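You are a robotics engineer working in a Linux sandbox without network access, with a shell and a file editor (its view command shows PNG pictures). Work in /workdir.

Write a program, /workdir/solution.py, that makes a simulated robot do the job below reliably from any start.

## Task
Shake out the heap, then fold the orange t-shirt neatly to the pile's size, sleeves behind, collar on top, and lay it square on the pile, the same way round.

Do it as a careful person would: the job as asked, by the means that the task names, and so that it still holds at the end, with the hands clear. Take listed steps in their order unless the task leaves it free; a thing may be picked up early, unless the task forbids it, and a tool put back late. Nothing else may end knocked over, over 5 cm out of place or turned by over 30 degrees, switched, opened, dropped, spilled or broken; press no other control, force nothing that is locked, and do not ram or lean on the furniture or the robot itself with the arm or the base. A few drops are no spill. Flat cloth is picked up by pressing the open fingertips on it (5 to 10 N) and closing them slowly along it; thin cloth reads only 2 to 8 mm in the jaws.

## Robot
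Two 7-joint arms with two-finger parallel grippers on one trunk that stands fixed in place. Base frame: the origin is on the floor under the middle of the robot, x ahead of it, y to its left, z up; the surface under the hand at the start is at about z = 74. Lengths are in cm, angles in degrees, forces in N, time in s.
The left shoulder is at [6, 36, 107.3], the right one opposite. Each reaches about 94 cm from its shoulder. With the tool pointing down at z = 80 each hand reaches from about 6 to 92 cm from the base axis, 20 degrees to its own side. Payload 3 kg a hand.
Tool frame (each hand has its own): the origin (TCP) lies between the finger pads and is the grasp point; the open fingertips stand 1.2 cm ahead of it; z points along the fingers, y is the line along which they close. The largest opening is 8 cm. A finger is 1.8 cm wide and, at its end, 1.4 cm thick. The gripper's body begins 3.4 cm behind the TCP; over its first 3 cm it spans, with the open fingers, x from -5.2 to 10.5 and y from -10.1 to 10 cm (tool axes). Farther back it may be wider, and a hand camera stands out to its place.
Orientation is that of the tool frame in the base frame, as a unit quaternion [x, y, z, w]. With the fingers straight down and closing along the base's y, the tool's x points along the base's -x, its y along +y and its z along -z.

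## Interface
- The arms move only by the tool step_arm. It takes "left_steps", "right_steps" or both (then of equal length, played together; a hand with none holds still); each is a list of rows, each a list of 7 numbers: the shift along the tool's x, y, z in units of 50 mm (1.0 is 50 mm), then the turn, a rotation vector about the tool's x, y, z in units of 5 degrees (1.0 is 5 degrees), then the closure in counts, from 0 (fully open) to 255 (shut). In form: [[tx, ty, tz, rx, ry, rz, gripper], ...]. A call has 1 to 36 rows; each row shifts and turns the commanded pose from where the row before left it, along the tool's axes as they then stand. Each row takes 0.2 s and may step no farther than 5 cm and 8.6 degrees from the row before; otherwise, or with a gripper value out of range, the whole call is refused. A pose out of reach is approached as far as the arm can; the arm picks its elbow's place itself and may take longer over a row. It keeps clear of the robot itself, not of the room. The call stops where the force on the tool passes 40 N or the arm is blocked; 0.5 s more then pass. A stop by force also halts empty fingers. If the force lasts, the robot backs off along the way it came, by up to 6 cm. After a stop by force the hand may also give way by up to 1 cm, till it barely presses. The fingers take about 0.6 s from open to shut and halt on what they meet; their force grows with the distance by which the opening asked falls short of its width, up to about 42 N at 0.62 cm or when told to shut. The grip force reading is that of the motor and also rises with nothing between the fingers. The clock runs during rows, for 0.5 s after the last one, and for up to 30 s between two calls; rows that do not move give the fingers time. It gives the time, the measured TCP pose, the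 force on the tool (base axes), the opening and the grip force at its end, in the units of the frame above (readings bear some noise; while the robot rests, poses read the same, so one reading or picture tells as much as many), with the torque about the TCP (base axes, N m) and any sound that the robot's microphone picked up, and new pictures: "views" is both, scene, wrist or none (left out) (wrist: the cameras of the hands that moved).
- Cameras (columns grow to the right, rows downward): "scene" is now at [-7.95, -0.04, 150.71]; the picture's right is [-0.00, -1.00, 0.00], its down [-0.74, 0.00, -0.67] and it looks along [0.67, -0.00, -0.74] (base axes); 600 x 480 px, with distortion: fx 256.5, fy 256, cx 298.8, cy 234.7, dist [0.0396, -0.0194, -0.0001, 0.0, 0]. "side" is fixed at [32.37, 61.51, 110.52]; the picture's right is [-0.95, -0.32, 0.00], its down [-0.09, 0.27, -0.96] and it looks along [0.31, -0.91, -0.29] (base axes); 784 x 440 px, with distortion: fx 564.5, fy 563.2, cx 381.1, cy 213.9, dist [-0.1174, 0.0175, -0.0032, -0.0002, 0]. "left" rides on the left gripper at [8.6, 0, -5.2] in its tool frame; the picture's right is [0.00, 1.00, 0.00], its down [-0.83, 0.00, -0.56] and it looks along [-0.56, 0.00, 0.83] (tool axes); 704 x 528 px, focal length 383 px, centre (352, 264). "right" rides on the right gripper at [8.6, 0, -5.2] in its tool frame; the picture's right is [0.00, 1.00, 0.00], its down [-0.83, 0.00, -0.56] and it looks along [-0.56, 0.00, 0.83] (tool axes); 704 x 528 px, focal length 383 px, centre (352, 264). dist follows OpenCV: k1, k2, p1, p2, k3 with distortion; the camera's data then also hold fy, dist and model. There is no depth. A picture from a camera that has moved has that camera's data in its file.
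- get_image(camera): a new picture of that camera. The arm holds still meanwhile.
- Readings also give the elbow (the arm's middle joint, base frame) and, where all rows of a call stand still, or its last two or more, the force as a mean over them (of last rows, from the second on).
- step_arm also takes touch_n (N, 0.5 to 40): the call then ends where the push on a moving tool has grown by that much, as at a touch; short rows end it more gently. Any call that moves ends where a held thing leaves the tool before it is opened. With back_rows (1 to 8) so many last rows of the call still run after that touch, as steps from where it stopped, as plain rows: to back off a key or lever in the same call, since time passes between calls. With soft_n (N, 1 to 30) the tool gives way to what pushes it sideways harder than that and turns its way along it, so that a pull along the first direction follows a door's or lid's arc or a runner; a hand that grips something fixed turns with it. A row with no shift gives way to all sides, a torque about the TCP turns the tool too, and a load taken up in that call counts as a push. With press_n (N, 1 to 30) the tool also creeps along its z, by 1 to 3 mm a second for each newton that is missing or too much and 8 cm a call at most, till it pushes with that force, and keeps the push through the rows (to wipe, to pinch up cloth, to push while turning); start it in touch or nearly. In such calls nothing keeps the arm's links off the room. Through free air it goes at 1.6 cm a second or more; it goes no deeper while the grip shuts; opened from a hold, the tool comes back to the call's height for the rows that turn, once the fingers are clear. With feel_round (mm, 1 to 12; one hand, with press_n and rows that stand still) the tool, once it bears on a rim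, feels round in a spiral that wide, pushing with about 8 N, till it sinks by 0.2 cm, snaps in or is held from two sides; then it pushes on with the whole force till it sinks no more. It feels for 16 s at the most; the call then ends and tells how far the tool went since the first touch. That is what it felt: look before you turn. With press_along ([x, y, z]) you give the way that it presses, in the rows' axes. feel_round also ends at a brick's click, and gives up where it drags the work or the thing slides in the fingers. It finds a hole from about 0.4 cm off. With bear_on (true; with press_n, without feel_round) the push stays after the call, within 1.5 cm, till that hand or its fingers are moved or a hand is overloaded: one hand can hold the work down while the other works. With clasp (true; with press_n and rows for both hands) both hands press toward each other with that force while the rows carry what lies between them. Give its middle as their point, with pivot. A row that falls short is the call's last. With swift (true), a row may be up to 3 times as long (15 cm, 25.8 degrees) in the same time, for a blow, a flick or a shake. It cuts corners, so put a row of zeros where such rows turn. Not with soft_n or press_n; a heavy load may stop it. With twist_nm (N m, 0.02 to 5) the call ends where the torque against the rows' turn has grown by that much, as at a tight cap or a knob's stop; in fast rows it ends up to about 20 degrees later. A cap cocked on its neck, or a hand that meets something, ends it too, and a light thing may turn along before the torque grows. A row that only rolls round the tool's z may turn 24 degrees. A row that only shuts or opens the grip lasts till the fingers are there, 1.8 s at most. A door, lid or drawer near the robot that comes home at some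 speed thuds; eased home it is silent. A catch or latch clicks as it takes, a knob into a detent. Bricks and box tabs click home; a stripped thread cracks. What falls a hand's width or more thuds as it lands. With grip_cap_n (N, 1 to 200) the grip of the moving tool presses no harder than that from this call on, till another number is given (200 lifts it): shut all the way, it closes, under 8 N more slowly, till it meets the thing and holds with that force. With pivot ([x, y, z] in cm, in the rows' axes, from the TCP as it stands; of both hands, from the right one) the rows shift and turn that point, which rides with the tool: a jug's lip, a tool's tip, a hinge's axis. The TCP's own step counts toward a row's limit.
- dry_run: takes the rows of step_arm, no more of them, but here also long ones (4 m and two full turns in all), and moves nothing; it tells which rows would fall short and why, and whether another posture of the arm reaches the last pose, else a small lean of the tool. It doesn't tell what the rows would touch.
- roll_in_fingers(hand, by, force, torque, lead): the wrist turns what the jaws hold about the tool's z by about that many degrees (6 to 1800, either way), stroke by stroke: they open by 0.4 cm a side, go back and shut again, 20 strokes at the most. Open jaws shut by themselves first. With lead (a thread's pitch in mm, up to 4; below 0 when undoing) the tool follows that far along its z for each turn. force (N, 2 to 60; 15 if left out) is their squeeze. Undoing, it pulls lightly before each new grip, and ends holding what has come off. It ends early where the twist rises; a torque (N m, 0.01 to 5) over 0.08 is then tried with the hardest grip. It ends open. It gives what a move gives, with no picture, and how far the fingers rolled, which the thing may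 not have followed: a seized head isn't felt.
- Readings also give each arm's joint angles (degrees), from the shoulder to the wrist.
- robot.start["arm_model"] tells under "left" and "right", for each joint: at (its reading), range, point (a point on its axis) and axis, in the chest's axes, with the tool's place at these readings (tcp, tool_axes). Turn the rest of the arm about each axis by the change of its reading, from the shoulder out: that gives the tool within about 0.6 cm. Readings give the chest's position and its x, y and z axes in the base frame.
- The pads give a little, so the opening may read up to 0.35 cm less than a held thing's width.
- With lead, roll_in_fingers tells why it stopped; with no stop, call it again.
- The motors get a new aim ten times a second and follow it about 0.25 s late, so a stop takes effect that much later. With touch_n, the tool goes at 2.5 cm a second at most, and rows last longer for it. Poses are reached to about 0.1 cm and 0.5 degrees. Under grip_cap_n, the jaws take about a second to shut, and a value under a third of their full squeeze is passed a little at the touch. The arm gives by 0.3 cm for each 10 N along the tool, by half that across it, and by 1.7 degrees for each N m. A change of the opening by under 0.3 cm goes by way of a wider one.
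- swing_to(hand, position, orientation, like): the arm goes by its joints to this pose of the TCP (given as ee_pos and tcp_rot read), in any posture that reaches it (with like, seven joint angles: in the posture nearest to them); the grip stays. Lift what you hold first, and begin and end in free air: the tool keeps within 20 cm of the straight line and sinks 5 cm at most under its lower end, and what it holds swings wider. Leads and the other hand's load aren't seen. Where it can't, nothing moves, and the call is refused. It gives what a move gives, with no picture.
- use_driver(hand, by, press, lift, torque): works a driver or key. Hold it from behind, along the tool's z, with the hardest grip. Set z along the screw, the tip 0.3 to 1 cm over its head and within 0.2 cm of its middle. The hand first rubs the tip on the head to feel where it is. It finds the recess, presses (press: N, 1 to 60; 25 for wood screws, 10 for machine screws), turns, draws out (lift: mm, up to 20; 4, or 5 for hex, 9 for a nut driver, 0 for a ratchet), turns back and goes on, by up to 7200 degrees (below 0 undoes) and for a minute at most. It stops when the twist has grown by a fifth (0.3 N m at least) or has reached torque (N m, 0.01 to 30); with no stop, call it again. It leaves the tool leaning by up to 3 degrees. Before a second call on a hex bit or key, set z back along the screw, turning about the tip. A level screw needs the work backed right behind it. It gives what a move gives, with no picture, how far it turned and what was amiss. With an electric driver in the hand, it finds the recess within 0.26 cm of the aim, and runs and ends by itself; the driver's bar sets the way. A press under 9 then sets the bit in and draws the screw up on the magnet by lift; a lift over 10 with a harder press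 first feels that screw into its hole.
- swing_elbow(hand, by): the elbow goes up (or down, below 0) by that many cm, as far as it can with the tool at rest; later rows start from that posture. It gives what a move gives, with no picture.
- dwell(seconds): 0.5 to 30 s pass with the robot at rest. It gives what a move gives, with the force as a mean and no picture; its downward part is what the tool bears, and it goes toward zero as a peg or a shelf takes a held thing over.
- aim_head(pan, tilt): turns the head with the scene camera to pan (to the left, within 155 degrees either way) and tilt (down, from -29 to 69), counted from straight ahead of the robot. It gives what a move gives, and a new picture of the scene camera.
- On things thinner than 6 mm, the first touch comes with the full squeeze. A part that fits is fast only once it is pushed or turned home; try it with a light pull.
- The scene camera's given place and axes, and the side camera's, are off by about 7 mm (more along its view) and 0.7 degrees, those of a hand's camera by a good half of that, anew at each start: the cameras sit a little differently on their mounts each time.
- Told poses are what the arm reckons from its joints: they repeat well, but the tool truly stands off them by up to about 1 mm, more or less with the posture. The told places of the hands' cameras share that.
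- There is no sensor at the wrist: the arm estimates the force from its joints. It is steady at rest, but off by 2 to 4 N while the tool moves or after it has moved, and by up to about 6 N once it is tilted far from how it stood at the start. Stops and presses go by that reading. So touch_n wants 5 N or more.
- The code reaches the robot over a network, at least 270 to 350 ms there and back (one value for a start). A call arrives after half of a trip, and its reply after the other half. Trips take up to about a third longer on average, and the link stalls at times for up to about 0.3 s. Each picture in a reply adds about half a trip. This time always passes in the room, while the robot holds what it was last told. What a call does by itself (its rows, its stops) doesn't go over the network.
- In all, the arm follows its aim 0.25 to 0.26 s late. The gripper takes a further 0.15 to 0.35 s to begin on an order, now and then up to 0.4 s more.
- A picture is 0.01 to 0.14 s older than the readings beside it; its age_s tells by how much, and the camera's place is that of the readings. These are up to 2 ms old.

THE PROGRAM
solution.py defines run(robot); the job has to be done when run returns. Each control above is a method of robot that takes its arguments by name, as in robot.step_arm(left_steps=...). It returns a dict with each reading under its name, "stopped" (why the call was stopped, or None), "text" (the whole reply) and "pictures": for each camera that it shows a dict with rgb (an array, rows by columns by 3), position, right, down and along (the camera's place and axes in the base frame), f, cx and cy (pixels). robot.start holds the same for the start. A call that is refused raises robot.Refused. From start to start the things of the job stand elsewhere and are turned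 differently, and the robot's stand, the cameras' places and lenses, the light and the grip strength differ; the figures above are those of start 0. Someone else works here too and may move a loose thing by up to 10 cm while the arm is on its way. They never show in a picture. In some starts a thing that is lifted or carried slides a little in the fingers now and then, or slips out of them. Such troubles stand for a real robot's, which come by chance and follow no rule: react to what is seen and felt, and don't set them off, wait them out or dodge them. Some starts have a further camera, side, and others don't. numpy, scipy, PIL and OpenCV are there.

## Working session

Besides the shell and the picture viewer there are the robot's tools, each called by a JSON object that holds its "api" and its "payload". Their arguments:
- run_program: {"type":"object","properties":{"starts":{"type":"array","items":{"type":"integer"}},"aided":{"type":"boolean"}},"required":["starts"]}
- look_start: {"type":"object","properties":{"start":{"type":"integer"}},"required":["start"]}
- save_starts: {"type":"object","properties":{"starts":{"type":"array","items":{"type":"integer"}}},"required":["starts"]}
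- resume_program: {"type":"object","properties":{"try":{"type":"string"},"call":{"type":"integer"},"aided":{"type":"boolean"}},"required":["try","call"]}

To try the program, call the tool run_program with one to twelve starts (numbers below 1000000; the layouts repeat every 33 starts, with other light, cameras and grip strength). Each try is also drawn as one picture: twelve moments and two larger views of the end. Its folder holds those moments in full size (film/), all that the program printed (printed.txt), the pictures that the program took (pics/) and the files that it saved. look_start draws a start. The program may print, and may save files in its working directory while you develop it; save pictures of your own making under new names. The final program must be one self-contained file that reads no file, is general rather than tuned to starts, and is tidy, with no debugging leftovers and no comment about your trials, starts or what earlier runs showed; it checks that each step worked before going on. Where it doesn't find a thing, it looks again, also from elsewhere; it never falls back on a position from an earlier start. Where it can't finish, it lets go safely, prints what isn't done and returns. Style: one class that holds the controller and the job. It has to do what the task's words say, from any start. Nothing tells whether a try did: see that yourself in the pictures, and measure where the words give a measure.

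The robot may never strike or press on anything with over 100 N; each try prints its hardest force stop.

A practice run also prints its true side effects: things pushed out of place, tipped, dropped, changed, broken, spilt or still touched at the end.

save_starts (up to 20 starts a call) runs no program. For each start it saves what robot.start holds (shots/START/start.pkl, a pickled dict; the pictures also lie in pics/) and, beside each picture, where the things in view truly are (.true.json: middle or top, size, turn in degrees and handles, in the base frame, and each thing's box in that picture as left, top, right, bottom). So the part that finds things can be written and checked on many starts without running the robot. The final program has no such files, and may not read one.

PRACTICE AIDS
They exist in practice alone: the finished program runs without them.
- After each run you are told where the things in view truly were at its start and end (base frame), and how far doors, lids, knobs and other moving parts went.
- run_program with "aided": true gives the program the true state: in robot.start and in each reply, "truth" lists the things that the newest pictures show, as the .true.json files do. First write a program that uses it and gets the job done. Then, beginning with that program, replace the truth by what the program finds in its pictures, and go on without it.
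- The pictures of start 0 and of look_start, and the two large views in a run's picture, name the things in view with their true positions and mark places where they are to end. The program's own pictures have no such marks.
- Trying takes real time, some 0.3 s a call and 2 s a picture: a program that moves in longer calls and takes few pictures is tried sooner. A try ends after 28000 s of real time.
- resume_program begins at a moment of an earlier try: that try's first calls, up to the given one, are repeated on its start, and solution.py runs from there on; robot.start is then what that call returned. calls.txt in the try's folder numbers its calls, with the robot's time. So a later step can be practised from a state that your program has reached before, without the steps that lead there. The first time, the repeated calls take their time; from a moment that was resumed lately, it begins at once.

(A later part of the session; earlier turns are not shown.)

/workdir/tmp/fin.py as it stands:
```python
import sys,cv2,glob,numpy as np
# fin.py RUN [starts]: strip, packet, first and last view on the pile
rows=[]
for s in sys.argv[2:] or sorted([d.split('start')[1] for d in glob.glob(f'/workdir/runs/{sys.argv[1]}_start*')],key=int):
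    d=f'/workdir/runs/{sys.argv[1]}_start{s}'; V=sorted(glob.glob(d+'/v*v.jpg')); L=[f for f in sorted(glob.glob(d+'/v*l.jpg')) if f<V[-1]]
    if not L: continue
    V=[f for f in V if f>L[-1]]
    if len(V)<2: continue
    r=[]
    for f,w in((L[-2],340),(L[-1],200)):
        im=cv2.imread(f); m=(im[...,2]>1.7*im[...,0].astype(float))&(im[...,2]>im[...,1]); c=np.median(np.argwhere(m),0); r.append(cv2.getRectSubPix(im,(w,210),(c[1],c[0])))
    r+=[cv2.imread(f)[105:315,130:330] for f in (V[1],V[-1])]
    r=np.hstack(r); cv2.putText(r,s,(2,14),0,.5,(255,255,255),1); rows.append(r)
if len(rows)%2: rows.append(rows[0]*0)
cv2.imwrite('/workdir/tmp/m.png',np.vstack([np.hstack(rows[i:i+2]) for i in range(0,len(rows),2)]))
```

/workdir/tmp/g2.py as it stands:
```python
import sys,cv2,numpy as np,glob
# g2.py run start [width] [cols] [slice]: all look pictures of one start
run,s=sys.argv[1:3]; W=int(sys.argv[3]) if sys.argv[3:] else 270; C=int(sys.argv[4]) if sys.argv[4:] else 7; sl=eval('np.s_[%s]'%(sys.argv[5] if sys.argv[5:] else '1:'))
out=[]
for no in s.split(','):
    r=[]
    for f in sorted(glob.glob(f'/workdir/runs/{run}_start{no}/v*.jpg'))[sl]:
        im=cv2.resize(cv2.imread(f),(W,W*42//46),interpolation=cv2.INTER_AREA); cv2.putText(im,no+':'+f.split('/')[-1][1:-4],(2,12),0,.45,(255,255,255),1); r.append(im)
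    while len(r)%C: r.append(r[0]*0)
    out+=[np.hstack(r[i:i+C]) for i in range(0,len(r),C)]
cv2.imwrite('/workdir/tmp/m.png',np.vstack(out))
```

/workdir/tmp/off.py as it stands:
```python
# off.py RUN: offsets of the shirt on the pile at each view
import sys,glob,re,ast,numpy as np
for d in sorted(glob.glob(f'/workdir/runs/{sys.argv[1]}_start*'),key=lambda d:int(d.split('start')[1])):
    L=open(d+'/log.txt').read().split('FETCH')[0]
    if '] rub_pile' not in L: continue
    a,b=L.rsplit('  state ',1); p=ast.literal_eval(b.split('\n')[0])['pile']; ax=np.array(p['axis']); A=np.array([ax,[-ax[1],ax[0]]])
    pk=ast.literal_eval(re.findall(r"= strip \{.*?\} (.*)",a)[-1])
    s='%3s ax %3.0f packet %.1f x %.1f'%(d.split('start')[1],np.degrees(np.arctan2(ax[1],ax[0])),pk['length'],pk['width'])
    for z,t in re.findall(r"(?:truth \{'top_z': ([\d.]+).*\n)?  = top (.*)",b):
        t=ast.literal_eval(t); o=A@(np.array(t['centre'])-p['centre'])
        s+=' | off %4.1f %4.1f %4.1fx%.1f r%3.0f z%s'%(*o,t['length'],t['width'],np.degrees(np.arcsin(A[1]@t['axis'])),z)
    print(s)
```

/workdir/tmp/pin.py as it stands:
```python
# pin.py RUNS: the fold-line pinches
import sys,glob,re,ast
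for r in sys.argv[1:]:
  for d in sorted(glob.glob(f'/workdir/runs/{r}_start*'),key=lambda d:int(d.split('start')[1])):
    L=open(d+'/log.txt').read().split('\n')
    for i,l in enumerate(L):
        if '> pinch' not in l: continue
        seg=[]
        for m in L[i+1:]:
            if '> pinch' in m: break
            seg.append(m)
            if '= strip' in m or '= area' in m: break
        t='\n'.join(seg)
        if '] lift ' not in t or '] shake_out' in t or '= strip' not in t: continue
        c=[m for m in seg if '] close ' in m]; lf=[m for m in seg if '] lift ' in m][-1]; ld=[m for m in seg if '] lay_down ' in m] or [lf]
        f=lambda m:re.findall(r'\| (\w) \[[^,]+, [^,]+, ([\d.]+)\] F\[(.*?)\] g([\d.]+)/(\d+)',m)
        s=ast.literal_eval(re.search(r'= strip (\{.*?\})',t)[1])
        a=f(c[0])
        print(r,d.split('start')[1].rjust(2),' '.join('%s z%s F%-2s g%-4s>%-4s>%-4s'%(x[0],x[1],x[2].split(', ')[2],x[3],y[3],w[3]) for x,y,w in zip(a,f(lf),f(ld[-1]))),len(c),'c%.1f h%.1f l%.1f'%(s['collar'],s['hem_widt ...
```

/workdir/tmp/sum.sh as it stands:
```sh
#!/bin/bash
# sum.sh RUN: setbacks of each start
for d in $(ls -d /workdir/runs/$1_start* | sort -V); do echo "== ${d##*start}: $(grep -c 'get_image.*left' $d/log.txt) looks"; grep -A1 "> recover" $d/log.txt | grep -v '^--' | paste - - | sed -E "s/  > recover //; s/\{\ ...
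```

{"api": "run_program", "payload": {"starts": [59,61,62,63,64,65,70,80,81,82,83,85], "aided": true}}

```text
start 59: the program ran to its end; ended at 408 s after 132 calls; force stops 0; side effects: none; picture: runs/032_start59/film.png
truly, at the start (base frame, cm): orange painting t-shirt middle [61.0, 5.6, 76.2], its own corners (two of the hem, then the upper outer ends) [[56.0, 3.2, 74.3], [61.4, 6.2, 74.2], [64.3, -0.6, 74.1], [56.5, 17.1, 74.2]], the middle of its top edge [65.5, 9.1, 74.2], 22% lying open; folded orange t-shirt middle [58.4, -31.5, 78.1], turned -83.0 degrees; folded orange t-shirt middle [59.6, -30.6, 76.0], turned -85.0 degrees; shirt pile board middle [58.9, -31.0, 74.5], turned -84.0 degrees
truly, at the end (base frame, cm): orange painting t-shirt middle [56.8, -31.6, 80.3], its own corners (two of the hem, then the upper outer ends) [[66.8, -25.9, 79.9], [66.1, -34.6, 80.0], [60.4, -26.2, 80.6], [58.7, -35.8, 80.0]], the middle of its top edge [68.4, -30.3, 79.3], 28% lying open; folded orange t-shirt middle [58.4, -31.5, 78.1], turned -83.0 degrees; folded orange t-shirt middle [59.6, -30.5, 76.0], turned -86.0 degrees; shirt pile board middle [58.9, -31.0, 74.5], turned -84.0 degrees

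start 61: the program ran to its end; ended at 658 s after 220 calls; force stops 4, the hardest at 40 N; side effects: none; picture: runs/032_start61/film.png
truly, at the start (base frame, cm): orange painting t-shirt middle [66.5, 2.0, 76.2], its own corners (two of the hem, then the upper outer ends) [[61.4, -0.3, 74.3], [66.9, 2.6, 74.2], [69.7, -4.2, 74.1], [62.2, 13.5, 74.2]], the middle of its top edge [71.1, 5.5, 74.2], 22% lying open; folded orange t-shirt middle [58.8, -35.9, 78.1], turned -83.0 degrees; folded orange t-shirt middle [60.0, -35.0, 76.0], turned -86.0 degrees; shirt pile board middle [59.3, -35.4, 74.5], turned -85.0 degrees
truly, at the end (base frame, cm): orange painting t-shirt middle [57.4, -36.4, 80.4], its own corners (two of the hem, then the upper outer ends) [[65.6, -31.6, 79.5], [68.5, -40.1, 79.5], [58.8, -32.1, 81.1], [60.7, -40.8, 80.2]], the middle of its top edge [69.6, -35.1, 79.3], 28% lying open; folded orange t-shirt middle [58.8, -35.9, 78.1], turned -83.0 degrees; folded orange t-shirt middle [60.0, -35.0, 76.0], turned -86.0 degrees; shirt pile board middle [59.3, -35.4, 74.5], turned -85.0 degrees

start 62: the program ran to its end; ended at 971 s after 321 calls; force stops 5, the hardest at 40 N; side effects: none; picture: runs/032_start62/film.png
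truly, at the start (base frame, cm): orange painting t-shirt middle [66.8, -9.0, 76.2], its own corners (two of the hem, then the upper outer ends) [[61.8, -11.4, 74.3], [67.2, -8.4, 74.2], [70.1, -15.2, 74.1], [62.3, 2.5, 74.2]], the middle of its top edge [71.3, -5.5, 74.2], 22% lying open; folded orange t-shirt middle [68.5, -48.6, 78.1], turned -84.0 degrees; folded orange t-shirt middle [69.7, -47.8, 76.0], turned -87.0 degrees; shirt pile board middle [68.9, -48.0, 74.5], turned -86.0 degrees
truly, at the end (base frame, cm): orange painting t-shirt middle [66.4, -48.8, 80.3], its own corners (two of the hem, then the upper outer ends) [[78.0, -41.9, 80.3], [76.4, -50.7, 80.3], [69.4, -42.9, 81.2], [68.1, -52.5, 80.4]], the middle of its top edge [76.9, -47.5, 79.9], 27% lying open; folded orange t-shirt middle [68.5, -48.6, 78.1], turned -84.0 degrees; folded orange t-shirt middle [69.7, -47.8, 76.0], turned -87.0 degrees; shirt pile board middle [68.9, -48.0, 74.5], turned -86.0 degrees

start 63: the program ran to its end; ended at 465 s after 156 calls; force stops 0; side effects: none; picture: runs/032_start63/film.png
truly, at the start (base frame, cm): orange painting t-shirt middle [62.3, -0.5, 76.2], its own corners (two of the hem, then the upper outer ends) [[57.1, -2.4, 74.3], [62.7, 0.0, 74.2], [65.0, -7.0, 74.1], [58.9, 11.3, 74.2]], the middle of its top edge [67.2, 2.6, 74.2], 22% lying open; folded orange t-shirt middle [59.3, -34.0, 78.1], turned -89.0 degrees; folded orange t-shirt middle [60.3, -33.6, 76.0], turned -92.0 degrees; shirt pile board middle [59.8, -33.5, 74.5], turned -90.0 degrees
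truly, at the end (base frame, cm): orange painting t-shirt middle [57.3, -34.2, 80.4], its own corners (two of the hem, then the upper outer ends) [[68.4, -29.9, 79.4], [67.6, -38.0, 80.0], [61.6, -29.7, 81.0], [57.3, -39.5, 80.0]], the middle of its top edge [69.1, -34.6, 79.3], 27% lying open; folded orange t-shirt middle [59.3, -34.0, 78.1], turned -89.0 degrees; folded orange t-shirt middle [60.3, -33.6, 76.0], turned -92.0 degrees; shirt pile board middle [59.8, -33.5, 74.5], turned -90.0 degrees

start 64: the program ran to its end; ended at 511 s after 172 calls; force stops 0; side effects: none; picture: runs/032_start64/film.png
truly, at the start (base frame, cm): orange painting t-shirt middle [64.3, 6.9, 76.2], its own corners (two of the hem, then the upper outer ends) [[59.2, 4.6, 74.3], [64.7, 7.5, 74.2], [67.5, 0.7, 74.1], [59.9, 18.4, 74.2]], the middle of its top edge [68.9, 10.4, 74.2], 22% lying open; folded orange t-shirt middle [59.0, -24.1, 78.1], turned -63.0 degrees; folded orange t-shirt middle [59.7, -23.6, 76.0], turned -66.0 degrees; shirt pile board middle [59.3, -23.5, 74.5], turned -65.0 degrees
truly, at the end (base frame, cm): orange painting t-shirt middle [58.4, -24.5, 80.4], its own corners (two of the hem, then the upper outer ends) [[65.5, -16.9, 79.7], [68.0, -23.5, 79.6], [60.3, -18.5, 81.2], [61.7, -26.8, 80.0]], the middle of its top edge [69.3, -19.3, 79.8], 29% lying open; folded orange t-shirt middle [59.0, -24.1, 78.1], turned -63.0 degrees; folded orange t-shirt middle [59.7, -23.6, 76.0], turned -66.0 degrees; shirt pile board middle [59.3, -23.5, 74.5], turned -65.0 degrees

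start 65: the program ran to its end; ended at 553 s after 183 calls; force stops 0; side effects: none; picture: runs/032_start65/film.png
truly, at the start (base frame, cm): orange painting t-shirt middle [59.2, 5.4, 76.2], its own corners (two of the hem, then the upper outer ends) [[54.6, 2.4, 74.3], [59.5, 6.1, 74.2], [63.3, -0.2, 74.1], [53.2, 16.2, 74.2]], the middle of its top edge [63.2, 9.6, 74.2], 22% lying open; folded orange t-shirt middle [61.8, -27.2, 78.1], turned -71.0 degrees; folded orange t-shirt middle [62.7, -26.2, 76.0], turned -73.0 degrees; shirt pile board middle [62.2, -26.6, 74.5], turned -72.0 degrees
truly, at the end (base frame, cm): orange painting t-shirt middle [60.6, -27.2, 80.3], its own corners (two of the hem, then the upper outer ends) [[70.7, -20.3, 80.4], [71.0, -25.9, 79.5], [62.9, -19.5, 81.1], [61.8, -32.0, 80.0]], the middle of its top edge [71.8, -25.4, 80.7], 25% lying open; folded orange t-shirt middle [61.8, -27.2, 78.1], turned -71.0 degrees; folded orange t-shirt middle [62.7, -26.2, 76.0], turned -73.0 degrees; shirt pile board middle [62.2, -26.6, 74.5], turned -72.0 degrees

start 70: the program ran to its end; ended at 489 s after 159 calls; force stops 0; side effects: none; picture: runs/032_start70/film.png
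truly, at the start (base frame, cm): orange painting t-shirt middle [58.6, 9.6, 76.2], its own corners (two of the hem, then the upper outer ends) [[53.4, 7.6, 74.3], [59.0, 10.1, 74.2], [61.5, 3.2, 74.1], [54.9, 21.3, 74.2]], the middle of its top edge [63.4, 12.8, 74.2], 22% lying open; folded orange t-shirt middle [55.9, -24.5, 78.1], turned -95.0 degrees; folded orange t-shirt middle [56.9, -24.6, 76.0], turned -97.0 degrees; shirt pile board middle [56.5, -24.1, 74.5], turned -96.0 degrees
truly, at the end (base frame, cm): orange painting t-shirt middle [54.8, -24.6, 80.4], its own corners (two of the hem, then the upper outer ends) [[64.8, -21.8, 79.8], [64.5, -27.5, 79.3], [59.1, -19.5, 80.8], [56.1, -28.8, 80.1]], the middle of its top edge [66.6, -25.4, 79.3], 27% lying open; folded orange t-shirt middle [55.9, -24.5, 78.1], turned -95.0 degrees; folded orange t-shirt middle [56.9, -24.6, 76.0], turned -97.0 degrees; shirt pile board middle [56.5, -24.1, 74.5], turned -96.0 degrees

start 80: the program ran to its end; ended at 463 s after 159 calls; force stops 0; side effects: none; picture: runs/032_start80/film.png
truly, at the start (base frame, cm): orange painting t-shirt middle [63.4, 4.7, 76.2], its own corners (two of the hem, then the upper outer ends) [[58.6, 1.9, 74.3], [63.7, 5.3, 74.2], [67.3, -1.1, 74.1], [57.8, 15.7, 74.2]], the middle of its top edge [67.6, 8.7, 74.2], 22% lying open; folded orange t-shirt middle [62.7, -23.1, 78.1], turned -98.0 degrees; folded orange t-shirt middle [63.7, -23.4, 76.0], turned -101.0 degrees; shirt pile board middle [63.3, -22.7, 74.5], turned -99.0 degrees
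truly, at the end (base frame, cm): orange painting t-shirt middle [61.9, -22.3, 80.3], its own corners (two of the hem, then the upper outer ends) [[72.1, -18.7, 79.7], [71.1, -27.2, 79.9], [67.1, -18.0, 80.7], [62.4, -26.9, 80.2]], the middle of its top edge [74.1, -23.8, 79.3], 28% lying open; folded orange t-shirt middle [62.7, -23.1, 78.1], turned -98.0 degrees; folded orange t-shirt middle [63.7, -23.4, 76.0], turned -101.0 degrees; shirt pile board middle [63.3, -22.7, 74.5], turned -99.0 degrees

start 81: the program ran to its end; ended at 473 s after 158 calls; force stops 0; side effects: none; picture: runs/032_start81/film.png
truly, at the start (base frame, cm): orange painting t-shirt middle [64.6, 0.3, 76.2], its own corners (two of the hem, then the upper outer ends) [[59.3, -1.5, 74.3], [65.0, 0.8, 74.2], [67.2, -6.2, 74.1], [61.4, 12.2, 74.2]], the middle of its top edge [69.5, 3.3, 74.2], 22% lying open; folded orange t-shirt middle [58.8, -28.1, 78.1], turned -122.0 degrees; folded orange t-shirt middle [59.6, -27.8, 76.0], turned -124.0 degrees; shirt pile board middle [59.5, -27.9, 74.5], turned -123.0 degrees
truly, at the end (base frame, cm): orange painting t-shirt middle [57.7, -27.0, 80.3], its own corners (two of the hem, then the upper outer ends) [[66.3, -28.6, 79.8], [63.7, -37.6, 79.3], [62.5, -24.1, 81.3], [57.4, -33.5, 80.2]], the middle of its top edge [69.0, -32.6, 79.3], 29% lying open; folded orange t-shirt middle [58.8, -28.0, 78.1], turned -122.0 degrees; folded orange t-shirt middle [59.6, -27.8, 76.0], turned -124.0 degrees; shirt pile board middle [59.5, -27.9, 74.5], turned -123.0 degrees

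start 82: the program ran to its end; ended at 562 s after 189 calls; force stops 3, the hardest at 40 N; side effects: none; picture: runs/032_start82/film.png
truly, at the start (base frame, cm): orange painting t-shirt middle [65.0, 0.0, 76.2], its own corners (two of the hem, then the upper outer ends) [[60.1, -2.5, 74.3], [65.4, 0.6, 74.2], [68.5, -6.1, 74.1], [60.1, 11.3, 74.2]], the middle of its top edge [69.5, 3.7, 74.2], 22% lying open; folded orange t-shirt middle [59.7, -32.0, 78.1], turned -77.0 degrees; folded orange t-shirt middle [60.8, -30.7, 76.0], turned -80.0 degrees; shirt pile board middle [60.1, -31.4, 74.5], turned -79.0 degrees
truly, at the end (base frame, cm): orange painting t-shirt middle [57.7, -32.5, 80.4], its own corners (two of the hem, then the upper outer ends) [[66.1, -26.4, 79.4], [67.2, -33.7, 79.6], [61.1, -26.8, 80.9], [59.9, -36.9, 80.1]], the middle of its top edge [69.8, -30.4, 79.3], 29% lying open; folded orange t-shirt middle [59.7, -31.9, 78.1], turned -77.0 degrees; folded orange t-shirt middle [60.8, -30.7, 76.0], turned -80.0 degrees; shirt pile board middle [60.1, -31.4, 74.5], turned -79.0 degrees

start 83: the program ran to its end; ended at 440 s after 146 calls; force stops 0; side effects: none; picture: runs/032_start83/film.png
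truly, at the start (base frame, cm): orange painting t-shirt middle [62.0, -9.4, 76.2], its own corners (two of the hem, then the upper outer ends) [[56.8, -11.3, 74.3], [62.4, -8.9, 74.2], [64.8, -15.8, 74.1], [58.5, 2.4, 74.1]], the middle of its top edge [66.8, -6.3, 74.2], 22% lying open; folded orange t-shirt middle [64.3, -39.5, 78.1], turned -119.0 degrees; folded orange t-shirt middle [65.2, -39.2, 76.0], turned -121.0 degrees; shirt pile board middle [65.0, -39.3, 74.5], turned -120.0 degrees
truly, at the end (base frame, cm): orange painting t-shirt middle [62.8, -38.9, 80.4], its own corners (two of the hem, then the upper outer ends) [[70.5, -42.4, 80.0], [69.2, -47.2, 79.8], [69.4, -35.7, 81.0], [62.1, -45.5, 80.5]], the middle of its top edge [73.3, -44.7, 79.3], 27% lying open; folded orange t-shirt middle [64.3, -39.5, 78.1], turned -119.0 degrees; folded orange t-shirt middle [65.2, -39.2, 76.0], turned -121.0 degrees; shirt pile board middle [65.0, -39.3, 74.5], turned -120.0 degrees

start 85: the program ran to its end; ended at 499 s after 160 calls; force stops 0; side effects: none; picture: runs/032_start85/film.png
truly, at the start (base frame, cm): orange painting t-shirt middle [66.4, -24.4, 76.2], its own corners (two of the hem, then the upper outer ends) [[61.3, -26.6, 74.3], [66.8, -23.8, 74.2], [69.5, -30.7, 74.1], [62.2, -12.8, 74.2]], the middle of its top edge [71.0, -21.0, 74.2], 22% lying open; folded orange t-shirt middle [62.6, -62.7, 78.1], turned -81.0 degrees; folded orange t-shirt middle [63.7, -61.6, 76.0], turned -84.0 degrees; shirt pile board middle [63.1, -62.2, 74.5], turned -82.0 degrees
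truly, at the end (base frame, cm): orange painting t-shirt middle [62.4, -62.1, 80.3], its own corners (two of the hem, then the upper outer ends) [[70.7, -59.9, 80.3], [72.8, -65.3, 79.3], [64.3, -54.5, 81.4], [66.5, -67.5, 80.1]], the middle of its top edge [74.0, -60.0, 79.0], 26% lying open; folded orange t-shirt middle [62.6, -62.7, 78.1], turned -81.0 degrees; folded orange t-shirt middle [63.7, -61.6, 76.0], turned -84.0 degrees; shirt pile board middle [63.1, -62.2, 74.5], turned -82.0 degrees
```

```bash
cd /workdir && tmp/sum.sh 032; python3 tmp/off.py 032; cat runs/032_start*/printed.txt; python3 tmp/fin.py 032
```

```text
== 59: 9 looks
== 61: 15 looks
== 62: 22 looks
[a hand did not get to its place]  [spread, shake_by_hem, shake_out, pinch, touch, move] | [right hand out of reach, approached as far as the arm can: row 17 (row 17: the arm would meet the other arm; short by 0.4 cm and 1.0 degre
[a hand did not get to its place]  [spread, shake_by_hem, shake_out, pinch, touch, move] | [right hand out of reach, approached as far as the arm can: row 17 (row 17: the arm would meet the other arm; short by 0.6 cm and 1.0 degre
[a hand did not get to its place]  [spread, shake_by_hem, shake_out, pinch, touch, move] | [right hand out of reach, approached as far as the arm can: row 18 (row 18: the arm would meet the other arm; short by 2.6 cm and 5.0 degre
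[the shirt would not come flat]  [run, spread] | []
== 63: 11 looks
== 64: 11 looks
[a hand did not get to its place]  [fold_to, fold_second_side, let_go, move] | [left hand out of reach, approached as far as the arm can: row 7 (row 7: joint 6 at its end (1 is at the shoulder); short by 0.6 cm and 0.0 degrees)]
== 65: 12 looks
== 70: 11 looks
== 80: 11 looks
== 81: 11 looks
== 82: 13 looks
== 83: 10 looks
== 85: 11 looks
 59 ax   7 packet 21.9 x 19.5 | off -0.3 -0.2 22.6x18.9 r -5 z82.6
 61 ax   7 packet 22.9 x 20.5 | off  0.0 -0.4 23.8x19.4 r  2 z82.7
 62 ax   5 packet 22.2 x 20.2 | off -0.7 -0.1 22.1x19.1 r -1 z82.3
 63 ax   1 packet 22.5 x 20.0 | off -0.5 -0.5 22.8x19.3 r -3 z82.7
 64 ax  27 packet 22.2 x 19.7 | off  0.5 -0.3 23.2x19.5 r  0 z82.3
 65 ax  19 packet 22.6 x 19.1 | off -0.1 -0.0 21.9x18.4 r -5 z82.7
 70 ax  -5 packet 22.5 x 19.5 | off  0.2 -0.4 22.9x18.8 r  0 z82.9
 80 ax  -8 packet 22.4 x 19.6 | off  0.5  0.2 23.4x19.3 r -1 z82.4
 81 ax -32 packet 22.8 x 19.3 | off  0.2  0.0 23.7x19.0 r  1 z82.5
 82 ax  13 packet 22.9 x 19.9 | off -0.6 -0.3 23.4x19.5 r -2 z82.7
 83 ax -29 packet 22.4 x 18.6 | off -0.1 -0.1 22.7x18.1 r  0 z82.9
 85 ax   9 packet 22.3 x 18.1 | off  1.0  0.1 22.6x17.8 r -2 z82.8
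```

View /workdir/tmp/m.png

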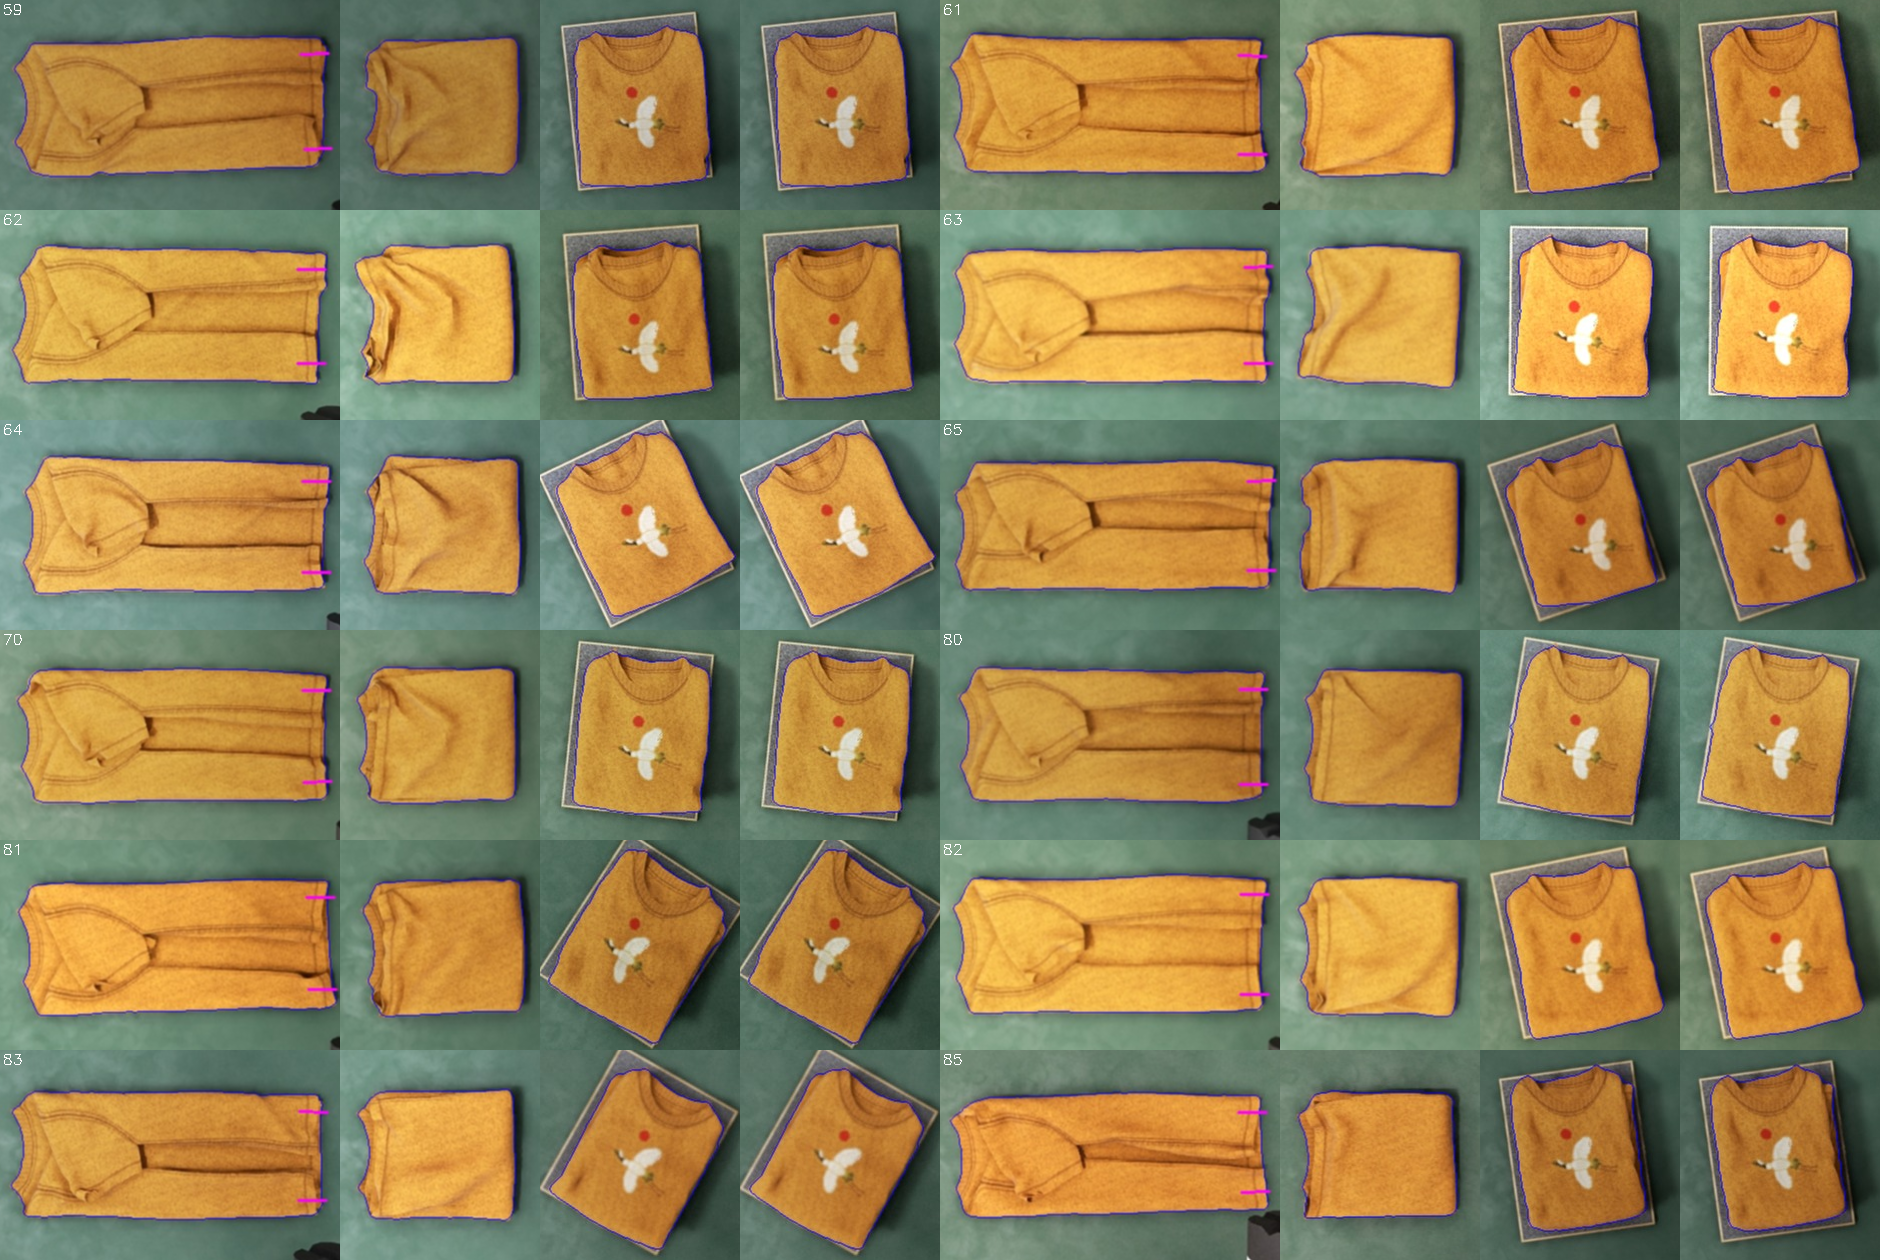

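```bash
cd /workdir && cp dev/main.py dev/main_v32.py && python3 tmp/g2.py 032 62,61,82 180 10; python3 tmp/pin.py 032; grep -h NOTE runs/032_start*/log.txt | cut -c1-120 | sed -E 's/[0-9.]+/N/g' | sort | uniq -c; grep -h "passed its limit" runs/032_start*/log.txt | cut -c1-200
```

```text
032 59 l z75.5 F7  g0.34>0.31>0.31 r z75.6 F8  g0.37>0.31>0.28 3 c9.7 h25.2 l44.6
032 61 l z75.6 F8  g0.48>0.39>0.39 r z75.6 F7  g0.39>0.33>0.33 3 c10.9 h25.6 l44.6
032 61 l z75.6 F7  g0.3 >0.3 >0.3  r z75.6 F7  g0.33>0.33>0.33 2 c9.9 h26.7 l44.8
032 62 l z75.7 F7  g0.39>0.33>0.32 r z75.6 F7  g0.39>0.35>0.34 3 c8.8 h24.3 l44.2
032 63 l z75.6 F7  g0.38>0.38>0.38 r z75.6 F8  g0.35>0.32>0.32 2 c8.3 h24.6 l44.4
032 63 l z75.6 F6  g0.32>0.32>0.32 r z75.6 F6  g0.38>0.38>0.38 2 c8.9 h24.7 l44.7
032 64 l z75.6 F7  g0.38>0.29>0.29 r z75.6 F8  g0.36>0.26>0.26 3 c9.6 h24.9 l43.4
032 65 l z75.5 F6  g0.38>0.37>0.37 r z75.6 F8  g0.34>0.34>0.34 2 c8.0 h25.9 l45.0
032 65 l z75.5 F6  g0.32>0.32>0.32 r z75.6 F7  g0.35>0.35>0.34 2 c8.6 h23.7 l45.2
032 70 l z75.6 F6  g0.47>0.37>0.37 r z75.5 F7  g0.43>0.34>0.34 3 c9.4 h25.0 l44.0
032 70 l z75.6 F8  g0.31>0.31>0.31 r z75.5 F8  g0.47>0.34>0.34 3 c9.3 h25.3 l43.9
032 80 l z75.6 F8  g0.42>0.4 >0.4  r z75.6 F7  g0.4 >0.33>0.32 3 c9.4 h25.1 l43.6
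032 80 l z75.6 F8  g0.33>0.32>0.33 r z75.6 F9  g0.34>0.34>0.34 2 c9.7 h24.7 l43.8
032 81 l z75.5 F7  g0.37>0.37>0.37 r z75.5 F8  g0.42>0.31>0.31 3 c10.1 h24.2 l45.0
032 81 l z75.5 F8  g0.33>0.33>0.31 r z75.6 F8  g0.29>0.29>0.26 2 c9.2 h27.0 l44.6
032 82 l z75.5 F7  g0.39>0.39>0.39 r z75.5 F7  g0.41>0.32>0.32 3 c9.8 h25.8 l44.1
032 82 l z75.5 F7  g0.39>0.3 >0.3  r z75.6 F6  g0.32>0.32>0.32 3 c9.6 h26.0 l44.3
032 83 l z75.8 F8  g0.35>0.27>0.27 r z75.5 F6  g0.35>0.31>0.31 3 c8.9 h25.4 l44.5
032 85 l z75.7 F8  g0.38>0.32>0.32 r z75.6 F7  g0.3 >0.3 >0.3  3 c10.8 h25.4 l44.5
032 85 l z75.6 F8  g0.38>0.3 >0.3  r z75.6 F5  g0.41>0.32>0.32 3 c8.4 h25.5 l44.5
      1     NOTE left hand out of reach, approached as far as the arm can: row N (row N: joint N at its end (N is at the shoulde
      3     NOTE right hand out of reach, approached as far as the arm can: row N (row N: the arm would meet the other arm; sh
#48 [471s t=125.2] close | l [66.5, 19.7, 75.6] F[-1, 0, 2] g1.8/0 e[31, 24, 125] | r [39.1, -17.0, 75.3] F[1, 0, 0] g1.98/0 e[24, -29, 134] STOP row 4 (right hand): the force on the tool passed its l
#63 [685s t=169.9] touch | l [39.1, 32.1, 75.3] F[0, 0, 0] g3.96/0 e[22, 28, 135] | r [65.6, -5.5, 75.6] F[1, 0, 3] g3.96/0 e[33, -25, 122] STOP row 11 (left hand): the force on the tool passed its li
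#64 [696s t=171.8] close | l [39.1, 32.1, 75.3] F[0, -1, -1] g2.73/0 e[22, 28, 134] | r [65.6, -5.5, 75.6] F[0, -1, 2] g1.98/0 e[33, -25, 122] STOP row 4 (left hand): the force on the tool passed its 
#95 [1205s t=267.9] close | l [63.7, 20.3, 75.6] F[-1, -1, 1] g0.3/32 e[29, 24, 126] | r [39.2, -14.4, 75.4] F[1, -1, 0] g0.33/32 e[24, -28, 133] STOP row 5 (right hand): the force on the tool passed 
#47 [485s t=127.3] close | l [68.7, 17.2, 75.6] F[-1, 4, 3] g2.06/1 e[31, 23, 123] | r [41.0, -19.1, 75.4] F[1, 0, -1] g3.1/0 e[25, -31, 134] STOP row 4 (right hand): the force on the tool passed its 
#62 [696s t=171.2] close | l [42.0, 30.3, 75.4] F[1, 3, 2] g0.41/11 e[23, 27, 134] | r [67.3, -7.9, 75.6] F[-1, 1, 1] g0.36/24 e[34, -27, 122] STOP row 5 (left hand): the force on the tool passed its 
#140 [1522s t=416.3] touch | l [39.4, 26.9, 75.4] F[0, 1, 2] g3.99/0 e[21, 26, 134] | r [60.8, -14.6, 75.6] F[0, 2, 2] g4.01/0 e[31, -30, 127] STOP row 11 (left hand): the force on the tool passed its
#141 [1533s t=418.1] close | l [39.4, 26.9, 75.4] F[-1, -1, 2] g3.1/2 e[21, 26, 134] | r [60.8, -14.6, 75.5] F[-1, 2, 2] g2.06/0 e[31, -30, 127] STOP row 4 (left hand): the force on the tool passed it
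#156 [1775s t=460.9] close | l [63.7, 17.3, 75.6] F[-1, 1, 2] g0.45/24 e[29, 23, 126] | r [40.0, -15.2, 75.3] F[0, 0, 3] g0.46/7 e[25, -30, 133] STOP row 5 (right hand): the force on the tool passed i
#47 [504s t=127.5] close | l [65.8, 24.1, 75.6] F[0, 0, 3] g0.46/2 e[31, 26, 126] | r [39.9, -13.7, 75.3] F[0, 0, 1] g0.44/2 e[24, -28, 133] STOP row 5 (right hand): the force on the tool passed its l
#62 [693s t=168.9] close | l [39.4, 38.4, 75.3] F[0, 1, 1] g2.0/0 e[23, 31, 134] | r [64.6, -0.6, 75.6] F[-1, -1, 3] g1.98/1 e[33, -23, 121] STOP row 4 (left hand): the force on the tool passed its li
#63 [701s t=170.1] close | l [39.3, 38.3, 75.4] F[0, -1, 1] g0.32/37 e[23, 31, 134] | r [64.6, -0.6, 75.6] F[-1, -1, 2] g0.32/37 e[33, -23, 121] STOP row 1 (left hand): the force on the tool passed it
```

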